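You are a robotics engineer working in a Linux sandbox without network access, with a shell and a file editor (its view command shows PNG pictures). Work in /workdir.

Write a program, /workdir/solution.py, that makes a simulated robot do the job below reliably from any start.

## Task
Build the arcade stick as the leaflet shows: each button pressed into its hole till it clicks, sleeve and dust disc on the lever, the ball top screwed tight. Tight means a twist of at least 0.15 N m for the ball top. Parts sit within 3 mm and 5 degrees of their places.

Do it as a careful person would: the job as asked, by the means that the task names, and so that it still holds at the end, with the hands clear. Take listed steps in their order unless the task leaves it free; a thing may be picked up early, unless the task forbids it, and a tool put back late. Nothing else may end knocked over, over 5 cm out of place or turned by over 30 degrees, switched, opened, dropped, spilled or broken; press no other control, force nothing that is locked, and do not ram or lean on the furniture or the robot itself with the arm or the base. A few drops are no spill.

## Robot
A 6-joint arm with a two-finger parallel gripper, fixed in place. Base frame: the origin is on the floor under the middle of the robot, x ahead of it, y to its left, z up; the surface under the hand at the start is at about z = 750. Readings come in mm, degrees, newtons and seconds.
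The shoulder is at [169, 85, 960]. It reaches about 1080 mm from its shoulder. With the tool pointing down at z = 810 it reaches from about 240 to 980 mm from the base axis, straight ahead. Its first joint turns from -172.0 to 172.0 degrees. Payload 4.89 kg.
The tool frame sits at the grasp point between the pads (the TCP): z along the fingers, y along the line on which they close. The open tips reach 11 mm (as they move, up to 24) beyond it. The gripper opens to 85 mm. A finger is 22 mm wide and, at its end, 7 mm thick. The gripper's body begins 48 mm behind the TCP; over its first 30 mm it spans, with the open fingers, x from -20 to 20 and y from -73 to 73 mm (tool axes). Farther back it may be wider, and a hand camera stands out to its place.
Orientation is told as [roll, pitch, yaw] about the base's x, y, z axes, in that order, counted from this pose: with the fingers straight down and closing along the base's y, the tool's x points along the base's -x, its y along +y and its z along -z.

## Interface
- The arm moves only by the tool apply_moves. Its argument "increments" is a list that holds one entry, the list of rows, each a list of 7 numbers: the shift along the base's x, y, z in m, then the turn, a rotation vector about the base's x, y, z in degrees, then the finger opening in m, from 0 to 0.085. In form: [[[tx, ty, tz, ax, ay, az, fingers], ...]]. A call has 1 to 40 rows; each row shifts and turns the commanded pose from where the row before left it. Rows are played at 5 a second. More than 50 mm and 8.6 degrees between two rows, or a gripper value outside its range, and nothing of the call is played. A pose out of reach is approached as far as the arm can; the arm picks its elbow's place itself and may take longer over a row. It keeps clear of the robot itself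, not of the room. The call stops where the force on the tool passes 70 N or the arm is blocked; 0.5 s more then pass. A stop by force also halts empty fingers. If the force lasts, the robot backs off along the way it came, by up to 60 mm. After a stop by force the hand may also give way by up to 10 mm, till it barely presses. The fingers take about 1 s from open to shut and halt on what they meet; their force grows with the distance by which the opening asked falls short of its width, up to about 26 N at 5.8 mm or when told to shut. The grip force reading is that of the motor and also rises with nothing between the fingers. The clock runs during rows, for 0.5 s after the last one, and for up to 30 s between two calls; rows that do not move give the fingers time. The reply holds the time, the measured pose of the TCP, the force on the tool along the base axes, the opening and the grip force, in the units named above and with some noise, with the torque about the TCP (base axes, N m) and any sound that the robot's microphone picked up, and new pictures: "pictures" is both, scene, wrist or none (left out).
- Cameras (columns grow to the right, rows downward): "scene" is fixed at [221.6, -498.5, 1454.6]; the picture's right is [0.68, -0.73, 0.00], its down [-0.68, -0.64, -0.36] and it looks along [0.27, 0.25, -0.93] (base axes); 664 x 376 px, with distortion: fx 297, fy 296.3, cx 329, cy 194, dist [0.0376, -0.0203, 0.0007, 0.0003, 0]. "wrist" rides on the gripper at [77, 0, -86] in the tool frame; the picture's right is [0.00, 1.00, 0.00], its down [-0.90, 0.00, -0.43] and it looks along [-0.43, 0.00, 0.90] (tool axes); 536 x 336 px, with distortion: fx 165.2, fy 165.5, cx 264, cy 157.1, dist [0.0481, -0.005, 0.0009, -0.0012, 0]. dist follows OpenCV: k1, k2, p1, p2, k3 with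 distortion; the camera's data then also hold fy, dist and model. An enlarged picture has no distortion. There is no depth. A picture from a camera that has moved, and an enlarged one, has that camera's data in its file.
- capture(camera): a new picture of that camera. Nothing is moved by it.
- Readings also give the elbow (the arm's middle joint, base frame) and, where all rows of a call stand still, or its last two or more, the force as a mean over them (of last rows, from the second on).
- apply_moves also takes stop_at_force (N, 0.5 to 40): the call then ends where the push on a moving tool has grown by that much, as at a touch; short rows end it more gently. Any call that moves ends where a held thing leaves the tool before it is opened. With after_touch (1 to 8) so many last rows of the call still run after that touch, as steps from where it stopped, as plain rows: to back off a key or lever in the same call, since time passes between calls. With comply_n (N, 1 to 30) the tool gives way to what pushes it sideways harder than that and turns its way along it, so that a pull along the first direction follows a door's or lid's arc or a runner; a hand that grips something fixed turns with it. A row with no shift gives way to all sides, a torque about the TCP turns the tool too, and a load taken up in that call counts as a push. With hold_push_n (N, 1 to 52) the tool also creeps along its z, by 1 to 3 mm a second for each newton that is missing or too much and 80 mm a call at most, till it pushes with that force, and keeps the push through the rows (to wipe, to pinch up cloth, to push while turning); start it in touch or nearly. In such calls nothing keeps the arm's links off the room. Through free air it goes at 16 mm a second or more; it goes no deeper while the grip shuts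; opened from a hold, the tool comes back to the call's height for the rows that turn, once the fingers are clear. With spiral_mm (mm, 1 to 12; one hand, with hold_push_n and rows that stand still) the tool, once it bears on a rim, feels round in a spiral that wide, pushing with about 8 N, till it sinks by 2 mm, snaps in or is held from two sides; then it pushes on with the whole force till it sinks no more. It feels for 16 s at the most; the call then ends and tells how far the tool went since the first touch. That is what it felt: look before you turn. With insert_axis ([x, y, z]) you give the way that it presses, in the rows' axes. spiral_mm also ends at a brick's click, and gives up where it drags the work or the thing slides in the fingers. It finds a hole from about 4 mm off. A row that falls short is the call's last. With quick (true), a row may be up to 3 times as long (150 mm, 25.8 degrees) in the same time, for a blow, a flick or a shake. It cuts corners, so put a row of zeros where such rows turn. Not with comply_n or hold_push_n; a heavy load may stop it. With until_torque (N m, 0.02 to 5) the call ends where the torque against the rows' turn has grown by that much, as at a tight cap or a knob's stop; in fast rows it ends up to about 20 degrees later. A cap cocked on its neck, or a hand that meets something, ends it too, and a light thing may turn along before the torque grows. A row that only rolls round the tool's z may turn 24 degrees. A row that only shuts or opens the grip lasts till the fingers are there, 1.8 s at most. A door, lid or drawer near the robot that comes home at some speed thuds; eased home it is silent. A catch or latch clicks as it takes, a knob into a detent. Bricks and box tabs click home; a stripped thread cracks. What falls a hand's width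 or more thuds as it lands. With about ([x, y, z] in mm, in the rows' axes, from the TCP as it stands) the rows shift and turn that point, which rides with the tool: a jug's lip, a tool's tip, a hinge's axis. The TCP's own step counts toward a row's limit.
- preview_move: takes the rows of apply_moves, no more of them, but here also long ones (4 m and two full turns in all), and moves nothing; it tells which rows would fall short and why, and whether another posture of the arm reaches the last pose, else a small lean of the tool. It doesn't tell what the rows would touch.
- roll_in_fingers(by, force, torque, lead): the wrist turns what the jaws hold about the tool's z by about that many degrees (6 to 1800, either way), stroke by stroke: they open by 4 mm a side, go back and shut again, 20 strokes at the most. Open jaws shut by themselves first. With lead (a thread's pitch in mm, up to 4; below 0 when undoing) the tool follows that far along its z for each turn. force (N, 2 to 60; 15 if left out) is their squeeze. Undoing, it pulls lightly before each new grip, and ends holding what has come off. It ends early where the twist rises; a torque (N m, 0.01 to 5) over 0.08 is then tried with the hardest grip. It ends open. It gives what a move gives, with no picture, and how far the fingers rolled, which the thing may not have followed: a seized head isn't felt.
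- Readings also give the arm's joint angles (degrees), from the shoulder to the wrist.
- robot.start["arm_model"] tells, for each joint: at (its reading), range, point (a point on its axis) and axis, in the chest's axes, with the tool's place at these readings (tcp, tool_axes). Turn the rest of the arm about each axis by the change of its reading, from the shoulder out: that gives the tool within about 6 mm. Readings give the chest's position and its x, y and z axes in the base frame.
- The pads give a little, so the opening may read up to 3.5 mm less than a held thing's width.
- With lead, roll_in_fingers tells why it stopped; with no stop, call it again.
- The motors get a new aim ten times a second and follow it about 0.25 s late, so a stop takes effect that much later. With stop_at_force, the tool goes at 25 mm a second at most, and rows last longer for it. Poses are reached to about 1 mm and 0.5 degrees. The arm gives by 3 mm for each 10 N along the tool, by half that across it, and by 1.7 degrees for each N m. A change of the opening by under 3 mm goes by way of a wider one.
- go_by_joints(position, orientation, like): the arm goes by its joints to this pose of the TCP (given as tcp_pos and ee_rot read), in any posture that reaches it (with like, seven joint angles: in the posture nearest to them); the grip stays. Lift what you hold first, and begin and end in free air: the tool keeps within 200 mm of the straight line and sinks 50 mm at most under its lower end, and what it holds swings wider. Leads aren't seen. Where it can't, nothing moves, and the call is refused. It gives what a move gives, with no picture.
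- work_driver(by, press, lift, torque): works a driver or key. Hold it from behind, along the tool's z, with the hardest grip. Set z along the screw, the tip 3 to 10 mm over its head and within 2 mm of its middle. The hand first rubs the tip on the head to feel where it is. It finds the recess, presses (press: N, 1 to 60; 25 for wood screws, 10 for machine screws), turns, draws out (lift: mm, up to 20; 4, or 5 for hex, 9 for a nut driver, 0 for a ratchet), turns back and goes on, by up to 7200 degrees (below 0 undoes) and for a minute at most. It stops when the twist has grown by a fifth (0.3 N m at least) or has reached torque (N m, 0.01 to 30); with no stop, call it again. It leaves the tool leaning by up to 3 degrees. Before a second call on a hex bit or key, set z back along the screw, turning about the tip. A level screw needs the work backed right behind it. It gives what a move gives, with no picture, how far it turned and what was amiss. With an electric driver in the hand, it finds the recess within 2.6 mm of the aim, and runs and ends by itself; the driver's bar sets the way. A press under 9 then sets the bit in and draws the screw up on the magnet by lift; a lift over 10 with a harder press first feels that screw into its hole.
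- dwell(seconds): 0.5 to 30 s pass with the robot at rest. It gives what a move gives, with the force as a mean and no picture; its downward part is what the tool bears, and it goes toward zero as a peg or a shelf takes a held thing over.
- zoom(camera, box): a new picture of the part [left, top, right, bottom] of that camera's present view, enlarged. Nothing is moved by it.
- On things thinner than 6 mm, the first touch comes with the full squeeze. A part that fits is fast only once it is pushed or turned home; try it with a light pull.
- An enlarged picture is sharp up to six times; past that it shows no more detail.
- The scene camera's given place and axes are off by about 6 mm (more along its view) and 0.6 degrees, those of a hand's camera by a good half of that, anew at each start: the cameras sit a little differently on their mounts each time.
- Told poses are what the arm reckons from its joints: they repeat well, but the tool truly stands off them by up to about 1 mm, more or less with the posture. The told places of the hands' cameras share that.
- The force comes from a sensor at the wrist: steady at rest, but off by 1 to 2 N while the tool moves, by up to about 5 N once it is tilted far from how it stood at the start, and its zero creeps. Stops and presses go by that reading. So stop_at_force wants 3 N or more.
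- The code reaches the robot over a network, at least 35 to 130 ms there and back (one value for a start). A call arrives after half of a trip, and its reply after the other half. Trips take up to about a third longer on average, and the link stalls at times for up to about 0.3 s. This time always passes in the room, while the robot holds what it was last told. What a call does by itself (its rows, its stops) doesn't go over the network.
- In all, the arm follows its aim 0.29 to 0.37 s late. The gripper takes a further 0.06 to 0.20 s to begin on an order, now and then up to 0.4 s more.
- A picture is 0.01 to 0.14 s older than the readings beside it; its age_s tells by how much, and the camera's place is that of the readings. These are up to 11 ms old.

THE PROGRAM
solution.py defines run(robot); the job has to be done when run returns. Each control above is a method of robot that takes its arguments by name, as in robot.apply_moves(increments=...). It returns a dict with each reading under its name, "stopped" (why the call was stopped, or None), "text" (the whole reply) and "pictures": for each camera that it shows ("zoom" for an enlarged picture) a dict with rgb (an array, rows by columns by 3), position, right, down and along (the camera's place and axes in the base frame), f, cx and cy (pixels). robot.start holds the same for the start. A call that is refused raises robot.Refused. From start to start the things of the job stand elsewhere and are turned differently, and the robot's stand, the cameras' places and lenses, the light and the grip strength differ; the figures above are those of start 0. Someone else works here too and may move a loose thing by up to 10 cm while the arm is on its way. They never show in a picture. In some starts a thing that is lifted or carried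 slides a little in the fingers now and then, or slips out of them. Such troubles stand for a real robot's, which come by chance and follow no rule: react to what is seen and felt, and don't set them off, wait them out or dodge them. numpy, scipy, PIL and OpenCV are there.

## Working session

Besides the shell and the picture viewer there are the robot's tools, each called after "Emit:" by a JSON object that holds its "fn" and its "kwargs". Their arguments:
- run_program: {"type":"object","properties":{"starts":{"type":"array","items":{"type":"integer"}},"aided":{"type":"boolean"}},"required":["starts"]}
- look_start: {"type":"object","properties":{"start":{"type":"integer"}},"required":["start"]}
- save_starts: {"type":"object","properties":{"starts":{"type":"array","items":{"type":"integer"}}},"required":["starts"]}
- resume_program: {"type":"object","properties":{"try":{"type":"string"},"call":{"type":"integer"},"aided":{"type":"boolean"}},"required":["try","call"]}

Start 0 reads:
time: 0.0
tcp_pos: [428.9, -254.7, 1039.9]
ee_rot: [-0.1, 0.1, 0.0]
contact_force: [0.0, 0.0, 0.0]
wrist_torque: [0.0, 0.0, 0.0]
grip_width: 85.2
gripper_force: 0.1
joint angles: [-52.0, -6.9, 0.0, 111.7, 104.8, 90.1, -51.9]
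elbow: [33.9, 45.0, 1381.9]
chest position: [-0.0, 0.1, 960.0]
chest axes: [[1.0, 0.0, 0.0], [0.0, 1.0, 0.0], [0.0, 0.0, 1.0]]
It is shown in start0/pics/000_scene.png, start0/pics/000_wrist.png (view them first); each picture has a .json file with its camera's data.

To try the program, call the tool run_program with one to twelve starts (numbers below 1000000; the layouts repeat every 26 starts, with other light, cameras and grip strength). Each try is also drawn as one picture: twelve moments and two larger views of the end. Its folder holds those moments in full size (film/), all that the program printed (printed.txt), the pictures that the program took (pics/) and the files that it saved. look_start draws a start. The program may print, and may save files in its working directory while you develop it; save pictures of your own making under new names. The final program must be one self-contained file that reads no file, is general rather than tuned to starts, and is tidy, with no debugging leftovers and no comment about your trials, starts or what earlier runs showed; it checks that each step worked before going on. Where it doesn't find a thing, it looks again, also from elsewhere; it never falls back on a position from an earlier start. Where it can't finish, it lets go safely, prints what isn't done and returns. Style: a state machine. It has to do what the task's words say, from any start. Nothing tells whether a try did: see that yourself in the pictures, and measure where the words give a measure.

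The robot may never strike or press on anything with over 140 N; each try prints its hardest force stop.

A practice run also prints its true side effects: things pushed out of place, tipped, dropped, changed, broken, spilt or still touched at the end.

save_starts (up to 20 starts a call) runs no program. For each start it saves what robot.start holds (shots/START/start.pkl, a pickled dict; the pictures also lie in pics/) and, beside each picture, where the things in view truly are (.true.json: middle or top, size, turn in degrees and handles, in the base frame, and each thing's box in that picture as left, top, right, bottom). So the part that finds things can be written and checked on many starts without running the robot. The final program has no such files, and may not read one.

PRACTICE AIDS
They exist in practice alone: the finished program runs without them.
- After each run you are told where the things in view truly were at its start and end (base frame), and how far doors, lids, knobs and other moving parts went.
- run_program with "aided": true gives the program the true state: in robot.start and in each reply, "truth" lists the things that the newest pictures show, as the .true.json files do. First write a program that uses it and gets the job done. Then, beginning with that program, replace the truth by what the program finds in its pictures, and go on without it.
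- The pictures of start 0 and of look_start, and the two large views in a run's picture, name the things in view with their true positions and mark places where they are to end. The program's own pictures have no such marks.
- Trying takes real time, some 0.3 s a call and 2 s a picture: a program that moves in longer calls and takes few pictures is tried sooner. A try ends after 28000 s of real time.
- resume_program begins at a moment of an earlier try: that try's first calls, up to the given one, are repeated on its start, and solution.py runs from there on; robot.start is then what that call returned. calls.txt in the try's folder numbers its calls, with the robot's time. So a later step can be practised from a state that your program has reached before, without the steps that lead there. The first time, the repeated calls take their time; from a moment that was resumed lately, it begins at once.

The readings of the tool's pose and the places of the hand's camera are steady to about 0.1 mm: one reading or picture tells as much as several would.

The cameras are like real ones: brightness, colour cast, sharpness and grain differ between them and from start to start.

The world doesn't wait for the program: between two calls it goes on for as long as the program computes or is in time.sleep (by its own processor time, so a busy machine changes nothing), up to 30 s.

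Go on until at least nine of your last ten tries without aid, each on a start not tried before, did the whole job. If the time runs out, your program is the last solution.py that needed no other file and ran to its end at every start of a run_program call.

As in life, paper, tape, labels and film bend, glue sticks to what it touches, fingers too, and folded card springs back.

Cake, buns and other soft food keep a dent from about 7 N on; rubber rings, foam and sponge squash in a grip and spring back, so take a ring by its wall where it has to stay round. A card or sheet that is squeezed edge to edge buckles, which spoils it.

```bash
cd /workdir && ls -laR . | head -50 && cat start0/pics/*.json
```

```text
.:
total 16
drwxr-xr-x  4 agent agent 4096 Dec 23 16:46 .
drwxr-xr-x 22 root  root  4096 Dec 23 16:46 ..
drwxr-xr-x  2 agent agent 4096 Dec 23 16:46 pics
drwxr-xr-x  3 agent agent 4096 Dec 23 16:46 start0

./pics:
total 8
drwxr-xr-x 2 agent agent 4096 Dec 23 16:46 .
drwxr-xr-x 4 agent agent 4096 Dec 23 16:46 ..

./start0:
total 12
drwxr-xr-x 3 agent agent 4096 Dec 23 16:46 .
drwxr-xr-x 4 agent agent 4096 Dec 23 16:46 ..
drwxr-xr-x 2 agent agent 4096 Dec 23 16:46 pics

./start0/pics:
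total 684
drwxr-xr-x 2 agent agent   4096 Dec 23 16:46 .
drwxr-xr-x 3 agent agent   4096 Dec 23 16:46 ..
-rw-r--r-- 1 agent agent    274 Jan  1  1970 000_scene.json
-rw-r--r-- 1 agent agent 385554 Jan  1  1970 000_scene.png
-rw-r--r-- 1 agent agent    272 Jan  1  1970 000_wrist.json
-rw-r--r-- 1 agent agent 291238 Jan  1  1970 000_wrist.png
{"position": [221.6, -498.5, 1454.6], "right": [0.6829, -0.7305, 0.0], "down": [-0.6806, -0.6362, -0.3632], "along": [0.2653, 0.248, -0.9317], "f": 297.0, "cx": 329.0, "cy": 194.0, "fy": 296.3, "dist": [0.0376, -0.0203, 0.0007, 0.0003, 0], "model": "radial", "age_s": 0.121}{"position": [351.1, -255.0, 1125.8], "right": [-0.0005, 1.0, 0.0002], "down": [0.9035, 0.0004, 0.4285], "along": [0.4285, 0.0004, -0.9035], "f": 165.2, "cx": 264.0, "cy": 157.1, "fy": 165.5, "dist": [0.0481, -0.005, 0.0009, -0.0012, 0], "model": "radial", "age_s": 0.016}
```

View /workdir/start0/pics/000_scene.png

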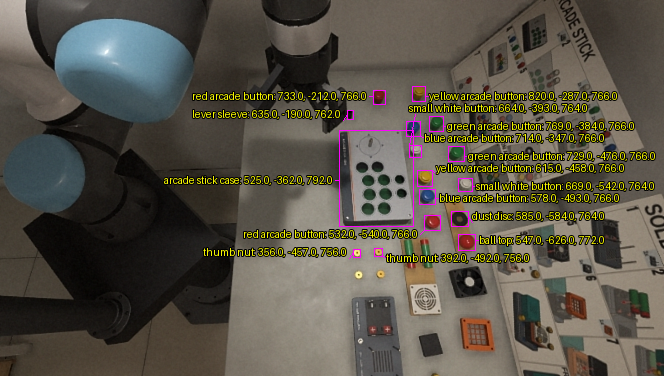

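View /workdir/start0/pics/000_wrist.png

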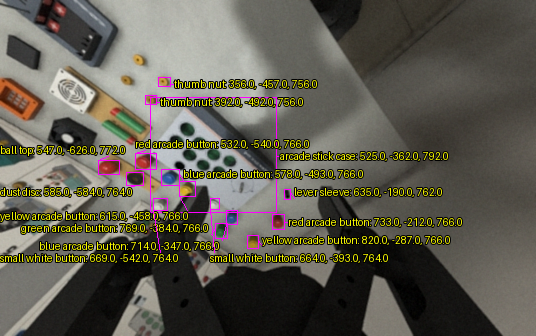

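Emit:
{"fn": "save_starts", "kwargs": {"starts": [0,1,2,3,4,5,6,7,8,9,10,11,12]}}

```text
shots/0: start.pkl, pics/000_scene.true.json, pics/000_wrist.true.json
shots/1: start.pkl, pics/000_scene.true.json, pics/000_wrist.true.json
shots/2: start.pkl, pics/000_scene.true.json, pics/000_wrist.true.json
shots/3: start.pkl, pics/000_scene.true.json, pics/000_wrist.true.json
shots/4: start.pkl, pics/000_scene.true.json, pics/000_wrist.true.json
shots/5: start.pkl, pics/000_scene.true.json, pics/000_wrist.true.json
shots/6: start.pkl, pics/000_scene.true.json, pics/000_wrist.true.json
shots/7: start.pkl, pics/000_scene.true.json, pics/000_wrist.true.json
shots/8: start.pkl, pics/000_scene.true.json, pics/000_wrist.true.json
shots/9: start.pkl, pics/000_scene.true.json, pics/000_wrist.true.json
shots/10: start.pkl, pics/000_scene.true.json, pics/000_wrist.true.json
shots/11: start.pkl, pics/000_scene.true.json, pics/000_wrist.true.json
shots/12: start.pkl, pics/000_scene.true.json, pics/000_wrist.true.json
```

```bash
cd /workdir && nproc && free -g && python3 -c "import cv2, numpy, scipy, PIL, sys; print(sys.version, cv2.__version__, numpy.__version__, scipy.__version__)"; pip list 2>/dev/null | head -50
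```

```text
2
               total        used        free      shared  buff/cache   available
Mem:               3           0           3           0           0           3
Swap:              0           0           0
3.13.15 (main, Aug  5 2026, 12:25:43) [GCC 15.3.0] 4.12.0 2.3.5 1.16.1
```

Emit:
{"fn": "save_starts", "kwargs": {"starts": [13,14,15,16,17,18,19,20,21,22,23,24,25]}}

```text
shots/13: start.pkl, pics/000_scene.true.json, pics/000_wrist.true.json
shots/14: start.pkl, pics/000_scene.true.json, pics/000_wrist.true.json
shots/15: start.pkl, pics/000_scene.true.json, pics/000_wrist.true.json
shots/16: start.pkl, pics/000_scene.true.json, pics/000_wrist.true.json
shots/17: start.pkl, pics/000_scene.true.json, pics/000_wrist.true.json
shots/18: start.pkl, pics/000_scene.true.json, pics/000_wrist.true.json
shots/19: start.pkl, pics/000_scene.true.json, pics/000_wrist.true.json
shots/20: start.pkl, pics/000_scene.true.json, pics/000_wrist.true.json
shots/21: start.pkl, pics/000_scene.true.json, pics/000_wrist.true.json
shots/22: start.pkl, pics/000_scene.true.json, pics/000_wrist.true.json
shots/23: start.pkl, pics/000_scene.true.json, pics/000_wrist.true.json
shots/24: start.pkl, pics/000_scene.true.json, pics/000_wrist.true.json
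shots/25: start.pkl, pics/000_scene.true.json, pics/000_wrist.true.json
```

```bash
cd /workdir && ls -R shots/0; cat shots/0/pics/000_scene.true.json; echo; python3 -c "
import pickle
s=pickle.load(open('shots/0/start.pkl','rb'))
for k,v in s.items():
    if k=='pictures':
        for c,p in v.items(): print(c,{a:(b if a!='rgb' else b.shape) for a,b in p.items()})
    else: print(k,repr(v))
"
```

```text
shots/0:
pics
start.pkl

shots/0/pics:
000_scene.json
000_scene.png
000_scene.true.json
000_wrist.json
000_wrist.png
000_wrist.true.json
{"time_s": 0.0, "things": [{"name": "arcade stick case", "centre": [525.0, -362.0, 792.0], "size": [240.0, 160.0, 84.0], "yaw": -135.0, "tilt": 0, "foot_top_z": [750.0, 834.0], "box": [339, 130, 413, 226]}, {"name": "lever sleeve", "centre": [635.0, -190.0, 762.0], "size": [14.0, 14.0, 25.0], "yaw": -47.0, "tilt": 0, "foot_top_z": [750.0, 775.0], "box": [347, 110, 353, 119]}, {"name": "dust disc", "centre": [585.0, -584.0, 764.0], "size": [38.0, 38.0, 2.0], "yaw": -133.0, "tilt": 0, "foot_top_z": [763.0, 765.0], "box": [451, 211, 468, 226]}, {"name": "blue arcade button", "centre": [578.0, -493.0, 766.0], "size": [33.0, 33.0, 31.0], "yaw": -132.0, "tilt": 0, "foot_top_z": [750.0, 782.0], "box": [419, 189, 435, 204]}, {"name": "red arcade button", "centre": [733.0, -212.0, 766.0], "size": [33.0, 33.0, 31.0], "yaw": -69.0, "tilt": 0, "foot_top_z": [750.0, 781.0], "box": [373, 90, 385, 104]}, {"name": "yellow arcade button", "centre": [820.0, -287.0, 766.0], "size": [33.0, 33.0, 31.0], "yaw": 83.0, "tilt": 0, "foot_top_z": [750.0, 782.0], "box": [412, 86, 425, 101]}, {"name": "green arcade button", "centre": [769.0, -384.0, 766.0], "size": [33.0, 33.0, 31.0], "yaw": 109.0, "tilt": 0, "foot_top_z": [750.0, 781.0], "box": [429, 116, 443,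 131]}, {"name": "red arcade button", "centre": [532.0, -540.0, 766.0], "size": [33.0, 33.0, 31.0], "yaw": 19.0, "tilt": 0, "foot_top_z": [750.0, 782.0], "box": [424, 215, 440, 230]}, {"name": "yellow arcade button", "centre": [615.0, -458.0, 766.0], "size": [33.0, 33.0, 31.0], "yaw": 50.0, "tilt": 0, "foot_top_z": [750.0, 782.0], "box": [417, 170, 432, 186]}, {"name": "green arcade button", "centre": [729.0, -476.0, 766.0], "size": [33.0, 33.0, 31.0], "yaw": -42.0, "tilt": 0, "foot_top_z": [750.0, 781.0], "box": [448, 146, 464, 161]}, {"name": "blue arcade button", "centre": [714.0, -347.0, 766.0], "size": [33.0, 33.0, 31.0], "yaw": 13.0, "tilt": 0, "foot_top_z": [750.0, 781.0], "box": [406, 121, 420, 136]}, {"name": "small white button", "centre": [664.0, -393.0, 764.0], "size": [27.0, 27.0, 28.0], "yaw": 78.0, "tilt": 0, "foot_top_z": [750.0, 778.0], "box": [409, 145, 421, 157]}, {"name": "small white button", "centre": [669.0, -542.0, 764.0], "size": [27.0, 27.0, 28.0], "yaw": -159.0, "tilt": 0, "foot_top_z": [750.0, 779.0], "box": [458, 178, 472, 191]}, {"name": "ball top", "centre": [547.0, -626.0, 772.0], "size": [35.0, 35.0, 33.0], "yaw": -133.0, "tilt": 0, "foot_top_z": [755.0, 788.0], "box": [458, 234, 475, 250]}, {"name": "thumb nut", "centre": [356.0, -457.0, 756.0], "size": [17.0, 17.0, 12.0], "yaw": -135.0, "tilt": 0, "foot_top_z": [750.0, 762.0], "box": [353, 249, 360, 257]}, {"name": "thumb nut", "centre": [392.0, -492.0, 756.0], "size": [17.0, 17.0, 12.0], "yaw": -135.0, "tilt": 0, "foot_top_z": [750.0, 762.0], "box": [374, 248, 382, 256]}]}
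stopped None
text 'time: 0.0\ntcp_pos: [428.9, -254.7, 1039.9]\nee_rot: [-0.1, 0.1, 0.0]\ncontact_force: [0.0, 0.0, 0.0]\nwrist_torque: [0.0, 0.0, 0.0]\ngrip_width: 85.2\ngripper_force: 0.1\njoint angles: [-52.0, -6.9, 0.0, 111.7, 104.8, 90.1, -51.9]\nelbow: [33.9, 45.0, 1381.9]\nchest position: [-0.0, 0.1, 960.0]\nchest axes: [[1.0, 0.0, 0.0], [0.0, 1.0, 0.0], [0.0, 0.0, 1.0]]'
time 0.0
tcp_pos [428.9, -254.7, 1039.9]
ee_rot [-0.1, 0.1, 0.0]
contact_force [0.0, 0.0, 0.0]
wrist_torque [0.0, 0.0, 0.0]
grip_width 85.2
gripper_force 0.1
joint angles [-52.0, -6.9, 0.0, 111.7, 104.8, 90.1, -51.9]
elbow [33.9, 45.0, 1381.9]
chest position [-0.0, 0.1, 960.0]
chest axes [[1.0, 0.0, 0.0], [0.0, 1.0, 0.0], [0.0, 0.0, 1.0]]
scene {'position': array([ 221.6, -498.5, 1454.6]), 'right': array([ 0.6829, -0.7305,  0.    ]), 'down': array([-0.6806, -0.6362, -0.3632]), 'along': array([ 0.2653,  0.248 , -0.9317]), 'f': 297.0, 'cx': 329.0, 'cy': 194.0, 'fy': 296.3, 'dist': array([ 0.0376, -0.0203,  0.0007,  0.0003,  0.    ]), 'model': 'radial', 'age_s': 0.121, 'rgb': (376, 664, 3)}
wrist {'position': array([ 351.1, -255. , 1125.8]), 'right': array([-5.e-04,  1.e+00,  2.e-04]), 'down': array([9.035e-01, 4.000e-04, 4.285e-01]), 'along': array([ 4.285e-01,  4.000e-04, -9.035e-01]), 'f': 165.2, 'cx': 264.0, 'cy': 157.1, 'fy': 165.5, 'dist': array([ 0.0481, -0.005 ,  0.0009, -0.0012,  0.    ]), 'model': 'radial', 'age_s': 0.016, 'rgb': (336, 536, 3)}
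arm_model {'at': [-51.97, -6.94, 0.0, 111.72, 104.82, 90.11, -51.94], 'range': [[-170.0, 170.0], [-95.0, 112.0], [0.0, 0.0], [2.0, 164.0], [-66.0, 273.0], [-170.0, 170.0], [-175.0, 175.0]], 'point': [[60.0, 0.0, 0.0], [168.7, 85.0, 0.0], [168.7, 85.0, 0.0], [33.9, 44.8, 421.9], [267.4, -253.8, 321.9], [367.4, -175.6, 321.9], [428.9, -254.5, 222.0]], 'axis': [[0.0, 0.0, 1.0], [0.7877, 0.616, 0.0], [0.0, 0.0, 0.0], [0.7877, 0.616, 0.0], [-0.7877, -0.616, 0.0], [-0.616, 0.7877, -0.0006], [-0.0011, -0.0016, -1.0]], 'slides': [False, False, False, False, False, False, False], 'tcp': [428.8, -254.7, 79.9], 'tool_axes': [[-1.0, 0.0007, 0.0011], [0.0007, 1.0, -0.0016], [-0.0011, -0.0016, -1.0]]}
```

```bash
cd /workdir && python3 -c "
import pickle, json, numpy as np, cv2
ims=[]
for i in range(26):
    s=pickle.load(open(f'shots/{i}/start.pkl','rb'))
    p=s['pictures']['scene']
    im=p['rgb'].copy()
    cv2.putText(im,str(i),(5,25),0,0.9,(255,255,0),2)
    ims.append(im)
    t=json.load(open(f'shots/{i}/pics/000_scene.true.json'))
    c=[x for x in t['things'] if x['name']=='arcade stick case']
    print(i,s['tcp_pos'],s['ee_rot'],p['position'],p['f'],im.shape,s['pictures']['wrist']['rgb'].shape,s['pictures']['wrist']['f'],[(x['centre'],x['yaw'],x['size']) for x in c],len(t['things']))
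for k in range(0,26,9):
    g=ims[k:k+9]
    H=max(i.shape[0] for i in g);W=max(i.shape[1] for i in g)
    M=np.zeros((3*H,3*W,3),np.uint8)
    for j,im in enumerate(g):
        M[j//3*H:j//3*H+im.shape[0],j%3*W:j%3*W+im.shape[1]]=im
    cv2.imwrite(f'pics/m{k}.png',M[...,::-1])
"
```

```text
0 [428.9, -254.7, 1039.9] [-0.1, 0.1, 0.0] [ 221.6 -498.5 1454.6] 297.0 (376, 664, 3) (336, 536, 3) 165.2 [([525.0, -362.0, 792.0], -135.0, [240.0, 160.0, 84.0])] 16
1 [-145.7, -762.2, 1083.3] [0.0, 0.0, 0.0] [ 397.6 -501.3 1454.8] 237.4 (376, 664, 3) (336, 536, 3) 165.2 [([335.0, -473.0, 792.0], -87.0, [240.0, 160.0, 84.0])] 16
2 [598.1, 191.9, 1106.7] [0.0, 0.0, -0.1] [ 222.4  497.9 1455.1] 237.2 (376, 664, 3) (336, 536, 3) 165.2 [([341.0, 454.0, 792.0], 136.0, [240.0, 160.0, 84.0])] 16
3 [335.2, 382.5, 1072.8] [0.0, 0.0, 0.0] [ 223.6  501.1 1455.5] 293.3 (376, 664, 3) (336, 536, 3) 165.2 [([502.0, 512.0, 792.0], -94.0, [240.0, 160.0, 84.0])] 16
4 [524.4, 198.0, 1055.4] [0.0, 0.0, 0.0] [ 225.6  496.4 1294.1] 298.4 (376, 664, 3) (336, 536, 3) 165.2 [([563.0, 378.0, 792.0], -9.0, [240.0, 160.0, 84.0])] 16
5 [425.7, 220.1, 1014.6] [0.0, 0.0, 0.0] [  51.9  497.9 1454.9] 284.4 (376, 664, 3) (336, 536, 3) 165.2 [([534.0, 320.0, 792.0], -169.0, [240.0, 160.0, 84.0])] 16
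6 [406.3, 465.3, 1053.8] [0.0, 0.0, 0.0] [ 222.2  647.7 1295.1] 256.3 (376, 664, 3) (336, 536, 3) 165.2 [([433.0, 527.0, 792.0], -44.0, [240.0, 160.0, 84.0])] 16
7 [441.9, 374.8, 1092.3] [0.0, -0.1, 0.0] [ 219.  -495.2 1456.8] 283.1 (376, 664, 3) (336, 536, 3) 165.2 [([452.0, 363.0, 792.0], 82.0, [240.0, 160.0, 84.0])] 16
8 [380.3, 308.3, 1102.5] [0.0, 0.0, 0.0] [ 402.   647.6 1455. ] 313.2 (376, 664, 3) (336, 536, 3) 165.2 [([504.0, 396.0, 792.0], -83.0, [240.0, 160.0, 84.0])] 16
9 [184.0, -466.2, 1103.1] [-0.1, 0.0, 0.0] [ 398.6 -649.1 1454.4] 274.6 (376, 664, 3) (336, 536, 3) 165.2 [([215.0, -544.0, 792.0], 90.0, [240.0, 160.0, 84.0])] 16
10 [618.3, -182.7, 1081.7] [0.0, 0.0, 0.0] [ 399.5 -498.1 1454.5] 263.2 (376, 664, 3) (336, 536, 3) 165.2 [([566.0, -286.0, 792.0], -136.0, [240.0, 160.0, 84.0])] 16
11 [639.1, 45.6, 1020.7] [0.0, 0.0, 0.0] [  54.5  501.4 1456.6] 249.3 (376, 664, 3) (336, 536, 3) 165.2 [([380.0, 552.0, 792.0], 86.0, [240.0, 160.0, 84.0])] 16
12 [374.6, 262.4, 1109.0] [0.0, 0.0, 0.0] [ 223.5  497.6 1296. ] 256.6 (376, 664, 3) (336, 536, 3) 165.2 [([501.0, 440.0, 792.0], 6.0, [240.0, 160.0, 84.0])] 16
13 [391.3, 336.8, 1019.7] [0.0, 0.0, 0.0] [  54.6  651.8 1296.8] 237.2 (376, 664, 3) (336, 536, 3) 165.2 [([500.0, 620.0, 792.0], 70.0, [240.0, 160.0, 84.0])] 16
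14 [450.9, -211.5, 1098.3] [-0.1, 0.1, 0.0] [ 398.  -645.8 1296.4] 245.0 (376, 664, 3) (336, 536, 3) 165.2 [([588.0, 107.0, 792.0], -86.0, [240.0, 160.0, 84.0])] 16
15 [304.1, 363.9, 1063.7] [0.0, 0.0, 0.0] [ 222.  -495.2 1457.3] 255.9 (376, 664, 3) (336, 536, 3) 165.2 [([617.0, 41.0, 792.0], -5.0, [240.0, 160.0, 84.0])] 14
16 [246.6, 366.6, 1108.3] [0.0, 0.0, 0.0] [ 400.1 -495.6 1456.1] 294.5 (376, 664, 3) (336, 536, 3) 165.2 [([529.0, 364.0, 792.0], -93.0, [240.0, 160.0, 84.0])] 14
17 [348.1, 498.7, 1037.5] [0.0, 0.1, 0.0] [ 398.6  649.8 1454.4] 237.2 (376, 664, 3) (336, 536, 3) 165.2 [([495.0, 408.0, 792.0], -96.0, [240.0, 160.0, 84.0])] 16
18 [160.4, -615.7, 1051.0] [0.0, 0.0, 0.0] [ 399.8 -501.5 1454.3] 268.3 (376, 664, 3) (336, 536, 3) 165.2 [([327.0, -534.0, 792.0], -83.0, [240.0, 160.0, 84.0])] 16
19 [507.2, 234.1, 1109.7] [0.0, 0.0, 0.0] [  52.8  497.4 1455.5] 279.6 (376, 664, 3) (336, 536, 3) 165.2 [([422.0, 293.0, 792.0], 22.0, [240.0, 160.0, 84.0])] 16
20 [546.2, 100.5, 1016.6] [-0.1, 0.0, 0.1] [ 403.6 -499.  1455.6] 240.7 (376, 664, 3) (336, 536, 3) 165.2 [([533.0, -346.0, 792.0], 52.0, [240.0, 160.0, 84.0])] 14
21 [625.5, 63.5, 1030.4] [-0.2, 0.0, 0.1] [ 223.3 -498.2 1455.5] 275.6 (376, 664, 3) (336, 536, 3) 165.2 [([575.0, 216.0, 792.0], -89.0, [240.0, 160.0, 84.0])] 16
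22 [37.6, 536.7, 1023.0] [-0.1, 0.0, 0.0] [ 222.5 -494.9 1458.4] 287.2 (376, 664, 3) (336, 536, 3) 165.2 [([395.0, 453.0, 792.0], 87.0, [240.0, 160.0, 84.0])] 14
23 [93.8, 444.8, 1082.8] [0.0, 0.0, 0.0] [ 220.2  500.4 1453.5] 316.7 (376, 664, 3) (336, 536, 3) 165.2 [([526.0, 464.0, 792.0], -85.0, [240.0, 160.0, 84.0])] 14
24 [403.6, -426.3, 1048.2] [0.0, 0.1, 0.0] [  53.8 -650.1 1295.5] 297.5 (376, 664, 3) (336, 536, 3) 165.2 [([304.0, -502.0, 792.0], -38.0, [240.0, 160.0, 84.0])] 16
25 [366.9, 497.4, 1021.4] [0.0, 0.0, 0.0] [ 400.4  650.  1454.2] 259.0 (376, 664, 3) (336, 536, 3) 165.2 [([588.0, 418.0, 792.0], -88.0, [240.0, 160.0, 84.0])] 16
```

View /workdir/pics/m0.png

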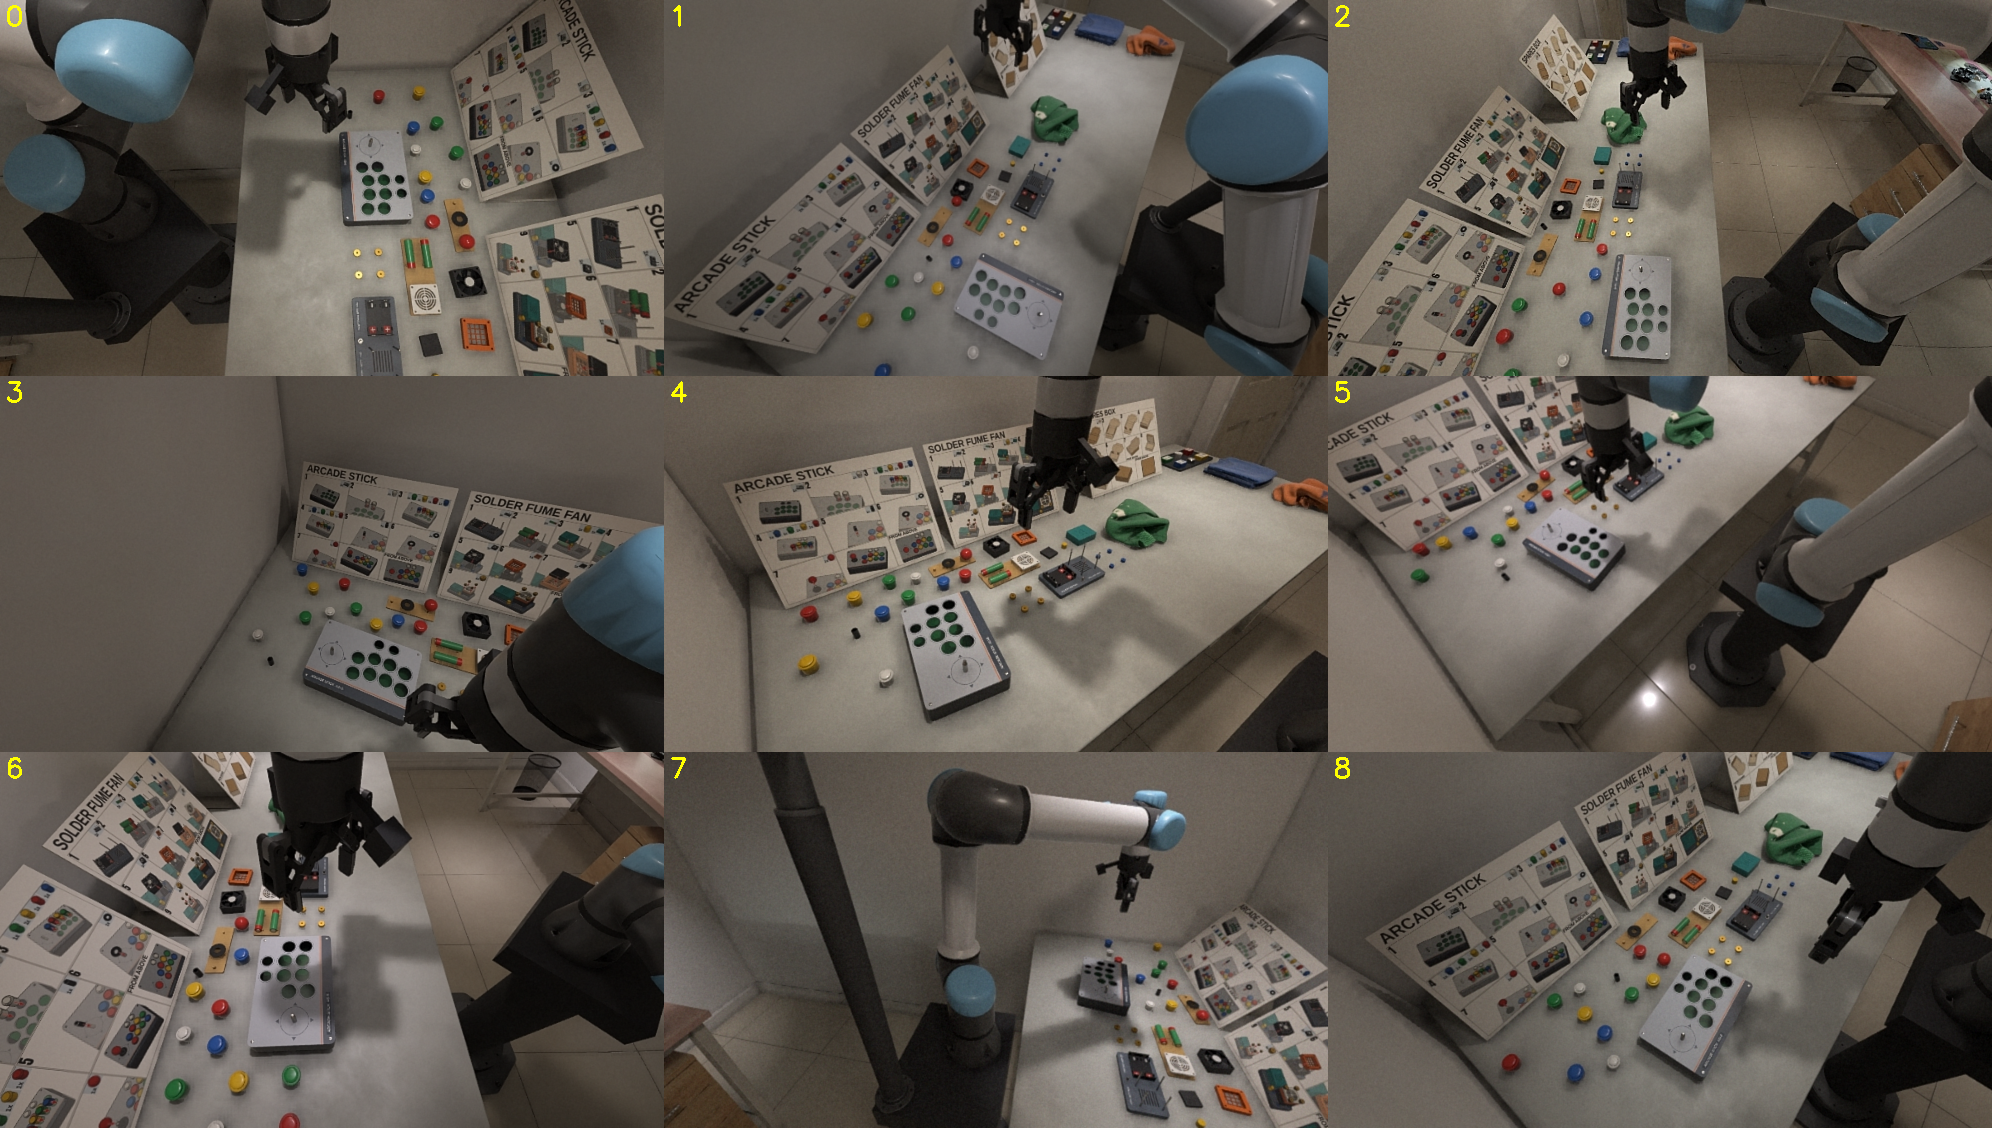

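View /workdir/pics/m9.png

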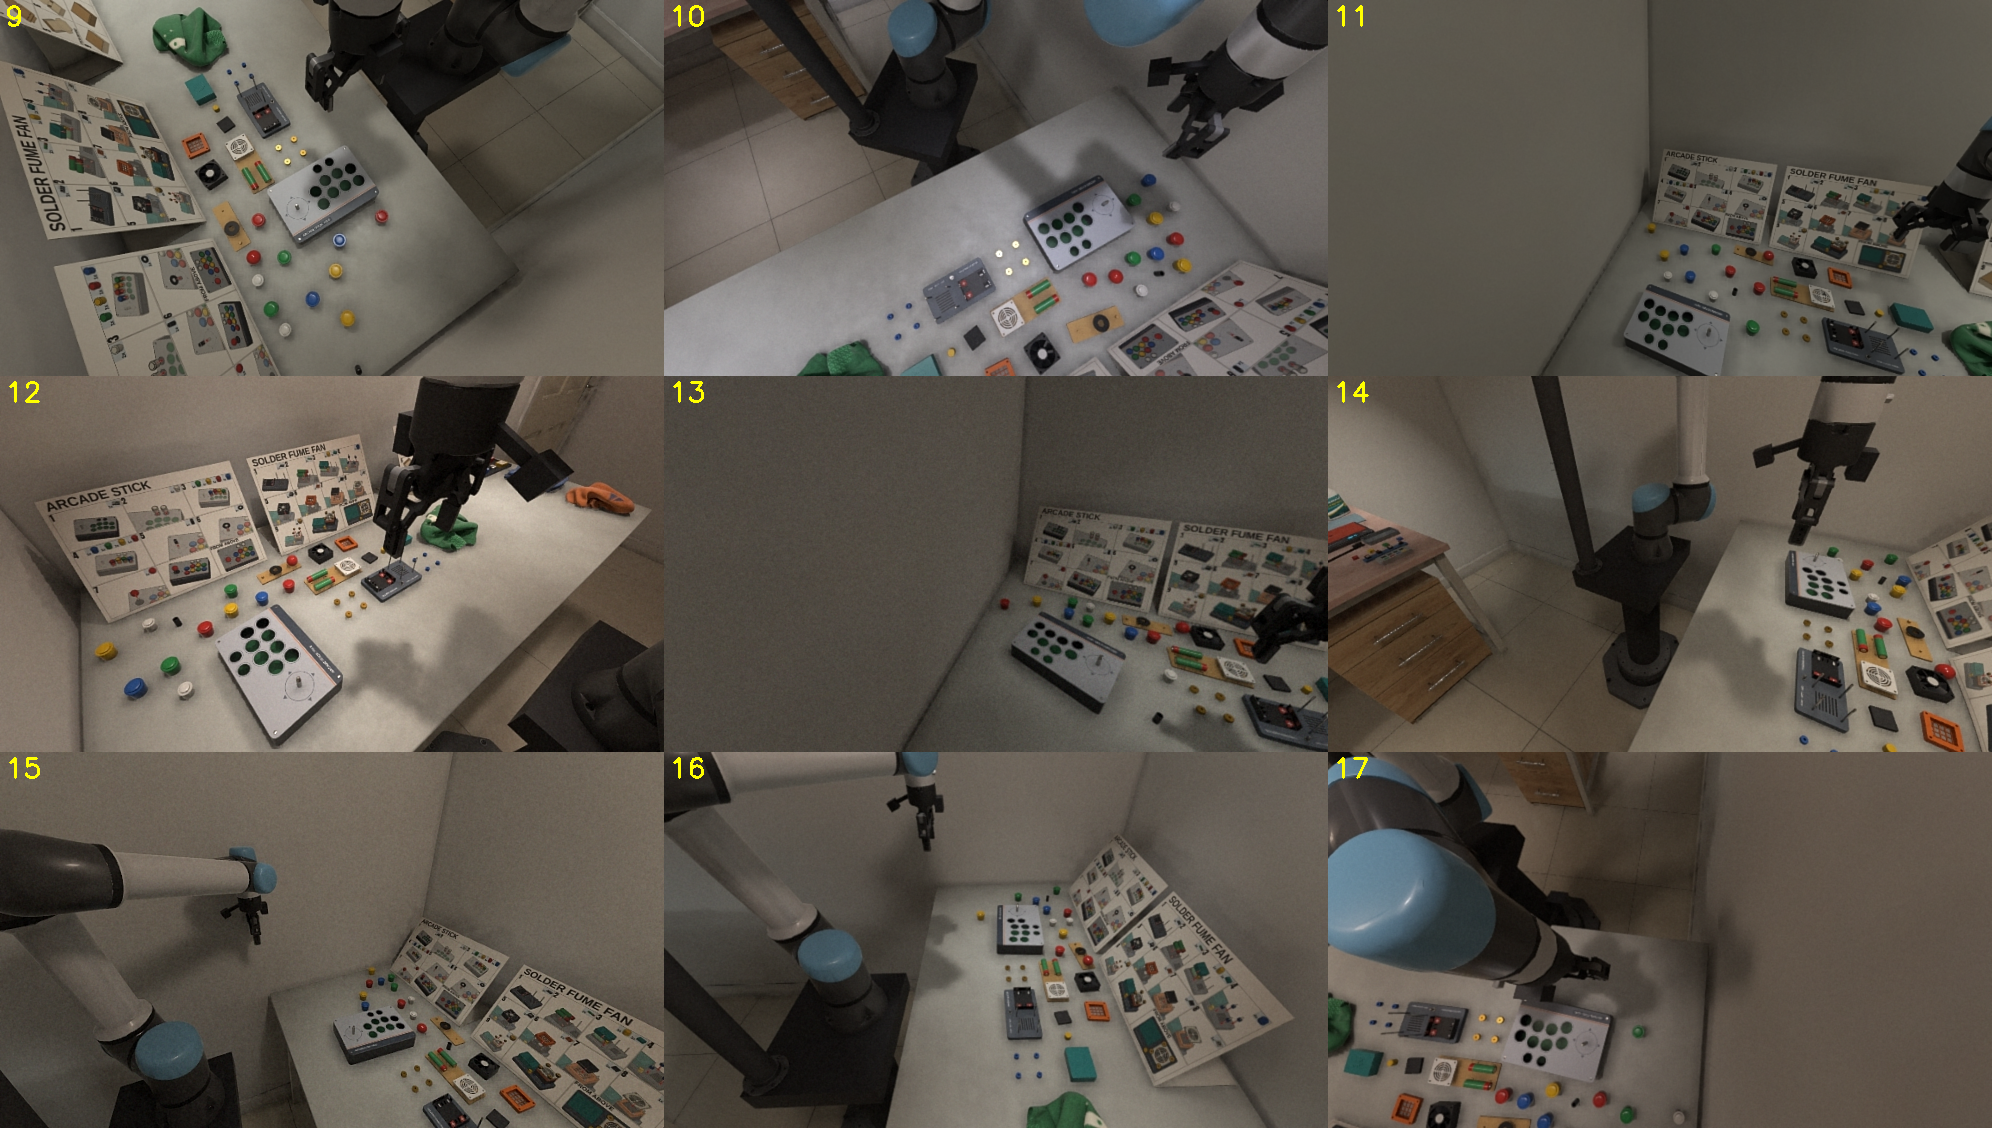

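View /workdir/pics/m18.png

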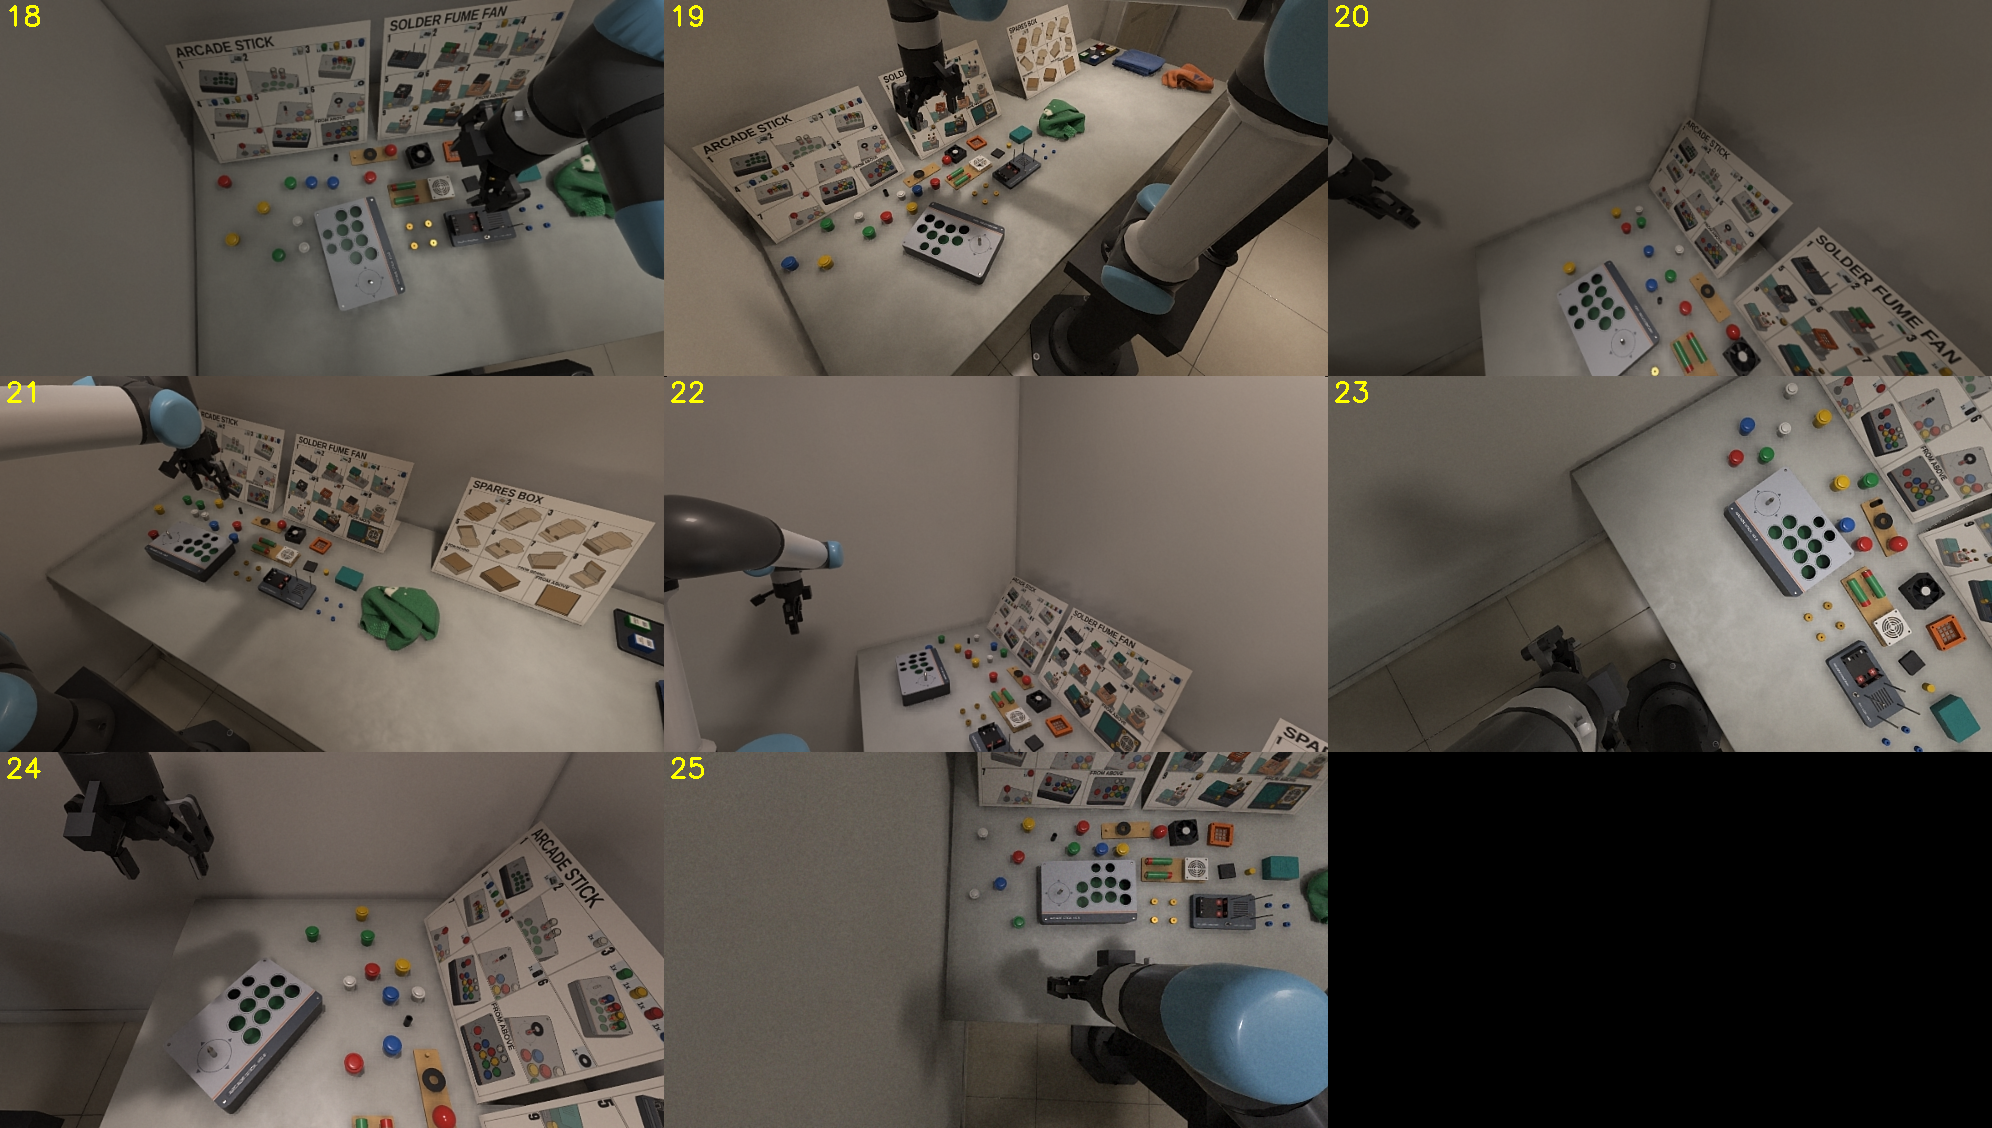

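Emit:
{"fn": "look_start", "kwargs": {"start": 4}}

```text
time: 0.0
tcp_pos: [524.4, 198.0, 1055.4]
ee_rot: [0.0, 0.0, 0.0]
contact_force: [0.0, 0.0, 0.0]
wrist_torque: [0.0, 0.0, 0.0]
grip_width: 85.2
gripper_force: 0.1
joint angles: [7.7, 0.6, 0.0, 102.3, 102.9, 90.0, 7.6]
elbow: [62.9, 7.9, 1385.2]
chest position: [0.0, 0.1, 959.9]
chest axes: [[1.0, 0.0, 0.0], [0.0, 1.0, 0.0], [0.0, 0.0, 1.0]]
pictures: runs/003_start4/pics/000_scene.png, runs/003_start4/pics/000_wrist.png
```

```bash
cd /workdir && cat > solution.py <<'EOF'
import numpy as np
def run(robot):
    for box in ([50,60,270,235],[55,85,165,160],[150,70,260,145],[70,140,180,230],[160,130,270,205],[230,205,360,350],[250,165,330,215]):
        r=robot.zoom(camera="scene",box=box)
        print({k:(v if k!='rgb' else v.shape) for k,v in r['pictures']['zoom'].items()})
        print(r['text'])
EOF
```

```text
(no output)
```

Emit:
{"fn": "run_program", "kwargs": {"starts": [4]}}

```text
start 4: the program ran to its end; ended at 1 s after 7 calls; force stops 0; side effects: none; picture: runs/004_start4/film.png
truly, at the start (base frame, mm): arcade stick case middle [563.0, 378.0, 792.0], turned -9.0 degrees; lever sleeve middle [715.0, 538.0, 762.0], turned -3.0 degrees; dust disc middle [822.0, 261.0, 764.0], turned -90.0 degrees; blue arcade button middle [752.0, 308.0, 766.0], turned -85.0 degrees; red arcade button middle [825.0, 613.0, 766.0], turned 46.0 degrees; yellow arcade button middle [819.0, 514.0, 766.0], turned 123.0 degrees; green arcade button middle [752.0, 403.0, 766.0], turned 170.0 degrees; red arcade button middle [747.0, 247.0, 766.0], turned 56.0 degrees; yellow arcade button middle [684.0, 634.0, 766.0], turned -152.0 degrees; green arcade button middle [831.0, 425.0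, 766.0], turned -101.0 degrees; blue arcade button middle [735.0, 472.0, 766.0], turned 169.0 degrees; small white button middle [574.0, 513.0, 764.0], turned -7.0 degrees; small white button middle [810.0, 361.0, 764.0], turned -143.0 degrees; ball top middle [822.0, 204.0, 772.0], turned -90.0 degrees; thumb nut middle [575.0, 179.0, 756.0], turned -90.0 degrees; thumb nut middle [575.0, 129.0, 756.0], turned -90.0 degrees
truly, at the end (base frame, mm): arcade stick case middle [563.0, 378.0, 792.0], turned -9.0 degrees; lever sleeve middle [715.0, 538.0, 762.0], turned -3.0 degrees; dust disc middle [822.0, 261.0, 764.0], turned -90.0 degrees; blue arcade button middle [752.0, 308.0, 766.0], turned -85.0 degrees; red arcade button middle [825.0, 613.0, 766.0], turned 46.0 degrees; yellow arcade button middle [819.0, 514.0, 766.0], turned 123.0 degrees; green arcade button middle [752.0, 403.0, 766.0], turned 170.0 degrees; red arcade button middle [747.0, 247.0, 766.0], turned 56.0 degrees; yellow arcade button middle [684.0, 634.0, 766.0], turned -152.0 degrees; green arcade button middle [831.0, 425.0, 766.0], turned -101.0 degrees; blue arcade button middle [735.0, 472.0, 766.0], turned 169.0 degrees; small white button middle [574.0, 513.0, 764.0], turned -7.0 degrees; small white button middle [810.0, 361.0, 764.0], turned -143.0 degrees; ball top middle [822.0, 204.0, 772.0], turned -90.0 degrees; thumb nut middle [575.0, 179.0, 756.0], turned -90.0 degrees; thumb nut middle [575.0, 129.0, 756.0], turned -90.0 degrees
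{'position': array([ 225.6,  496.4, 1294.1]), 'right': array([-0.5368, -0.8437,  0.    ]), 'down': array([-0.5576,  0.3548, -0.7504]), 'along': array([ 0.6331, -0.4029, -0.6609]), 'f': 644.5, 'cx': 691.9, 'cy': 288.0, 'age_s': 0.032, 'rgb': (377, 664, 3)}
2.16 times; it has an f, cx and cy of its own
{'position': array([ 225.6,  496.4, 1294.1]), 'right': array([-0.5368, -0.8437,  0.    ]), 'down': array([-0.5576,  0.3548, -0.7504]), 'along': array([ 0.6331, -0.4029, -0.6609]), 'f': 1510.0, 'cx': 1424.7, 'cy': 547.0, 'age_s': 0.052, 'rgb': (377, 664, 3)}
5.06 times; it has an f, cx and cy of its own
{'position': array([ 225.6,  496.4, 1294.1]), 'right': array([-0.5368, -0.8437,  0.    ]), 'down': array([-0.5576,  0.3548, -0.7504]), 'along': array([ 0.6331, -0.4029, -0.6609]), 'f': 1501.7, 'cx': 950.2, 'cy': 621.5, 'age_s': 0.028, 'rgb': (377, 664, 3)}
5.03 times; it has an f, cx and cy of its own
{'position': array([ 225.6,  496.4, 1294.1]), 'right': array([-0.5368, -0.8437,  0.    ]), 'down': array([-0.5576,  0.3548, -0.7504]), 'along': array([ 0.6331, -0.4029, -0.6609]), 'f': 1255.9, 'cx': 1179.4, 'cy': 226.2, 'age_s': 0.048, 'rgb': (377, 664, 3)}
4.21 times; it has an f, cx and cy of its own
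{'position': array([ 225.6,  496.4, 1294.1]), 'right': array([-0.5368, -0.8437,  0.    ]), 'down': array([-0.5576,  0.3548, -0.7504]), 'along': array([ 0.6331, -0.4029, -0.6609]), 'f': 1498.5, 'cx': 900.1, 'cy': 321.2, 'age_s': 0.024, 'rgb': (377, 664, 3)}
5.02 times; it has an f, cx and cy of its own
{'position': array([ 225.6,  496.4, 1294.1]), 'right': array([-0.5368, -0.8437,  0.    ]), 'down': array([-0.5576,  0.3548, -0.7504]), 'along': array([ 0.6331, -0.4029, -0.6609]), 'f': 781.4, 'cx': 420.5, 'cy': -28.8, 'age_s': 0.033, 'rgb': (377, 664, 3)}
2.62 times; it has an f, cx and cy of its own
{'position': array([ 225.6,  496.4, 1294.1]), 'right': array([-0.5368, -0.8437,  0.    ]), 'down': array([-0.5576,  0.3548, -0.7504]), 'along': array([ 0.6331, -0.4029, -0.6609]), 'f': 2241.5, 'cx': 624.2, 'cy': 218.3, 'age_s': 0.033, 'rgb': (377, 664, 3)}
7.51 times; it has an f, cx and cy of its own
```

```bash
cd /workdir && ls -R runs/004_start4; python3 -c "
import cv2,glob,numpy as np
f=sorted(glob.glob('runs/004_start4/pics/*zoom*.png'))
ims=[cv2.imread(x) for x in f]
M=np.zeros((377*3,664*3,3),np.uint8)
for j,im in enumerate(ims): M[j//3*377:j//3*377+im.shape[0],j%3*664:j%3*664+im.shape[1]]=im
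cv2.imwrite('pics/m.png',M)
"
```

```text
runs/004_start4:
calls.txt
film
film.png
pics
printed.txt
solution.py

runs/004_start4/film:
00_0s.png
01_0s.png
02_0s.png
03_0s.png
04_0s.png
05_0s.png
06_1s.png
07_1s.png
08_1s.png
09_1s.png
10_1s.png
11_1s.png

runs/004_start4/pics:
000_scene.json
000_scene.png
000_wrist.json
000_wrist.png
001_zoom.json
001_zoom.png
002_zoom.json
002_zoom.png
003_zoom.json
003_zoom.png
004_zoom.json
004_zoom.png
005_zoom.json
005_zoom.png
006_zoom.json
006_zoom.png
007_zoom.json
007_zoom.png
```

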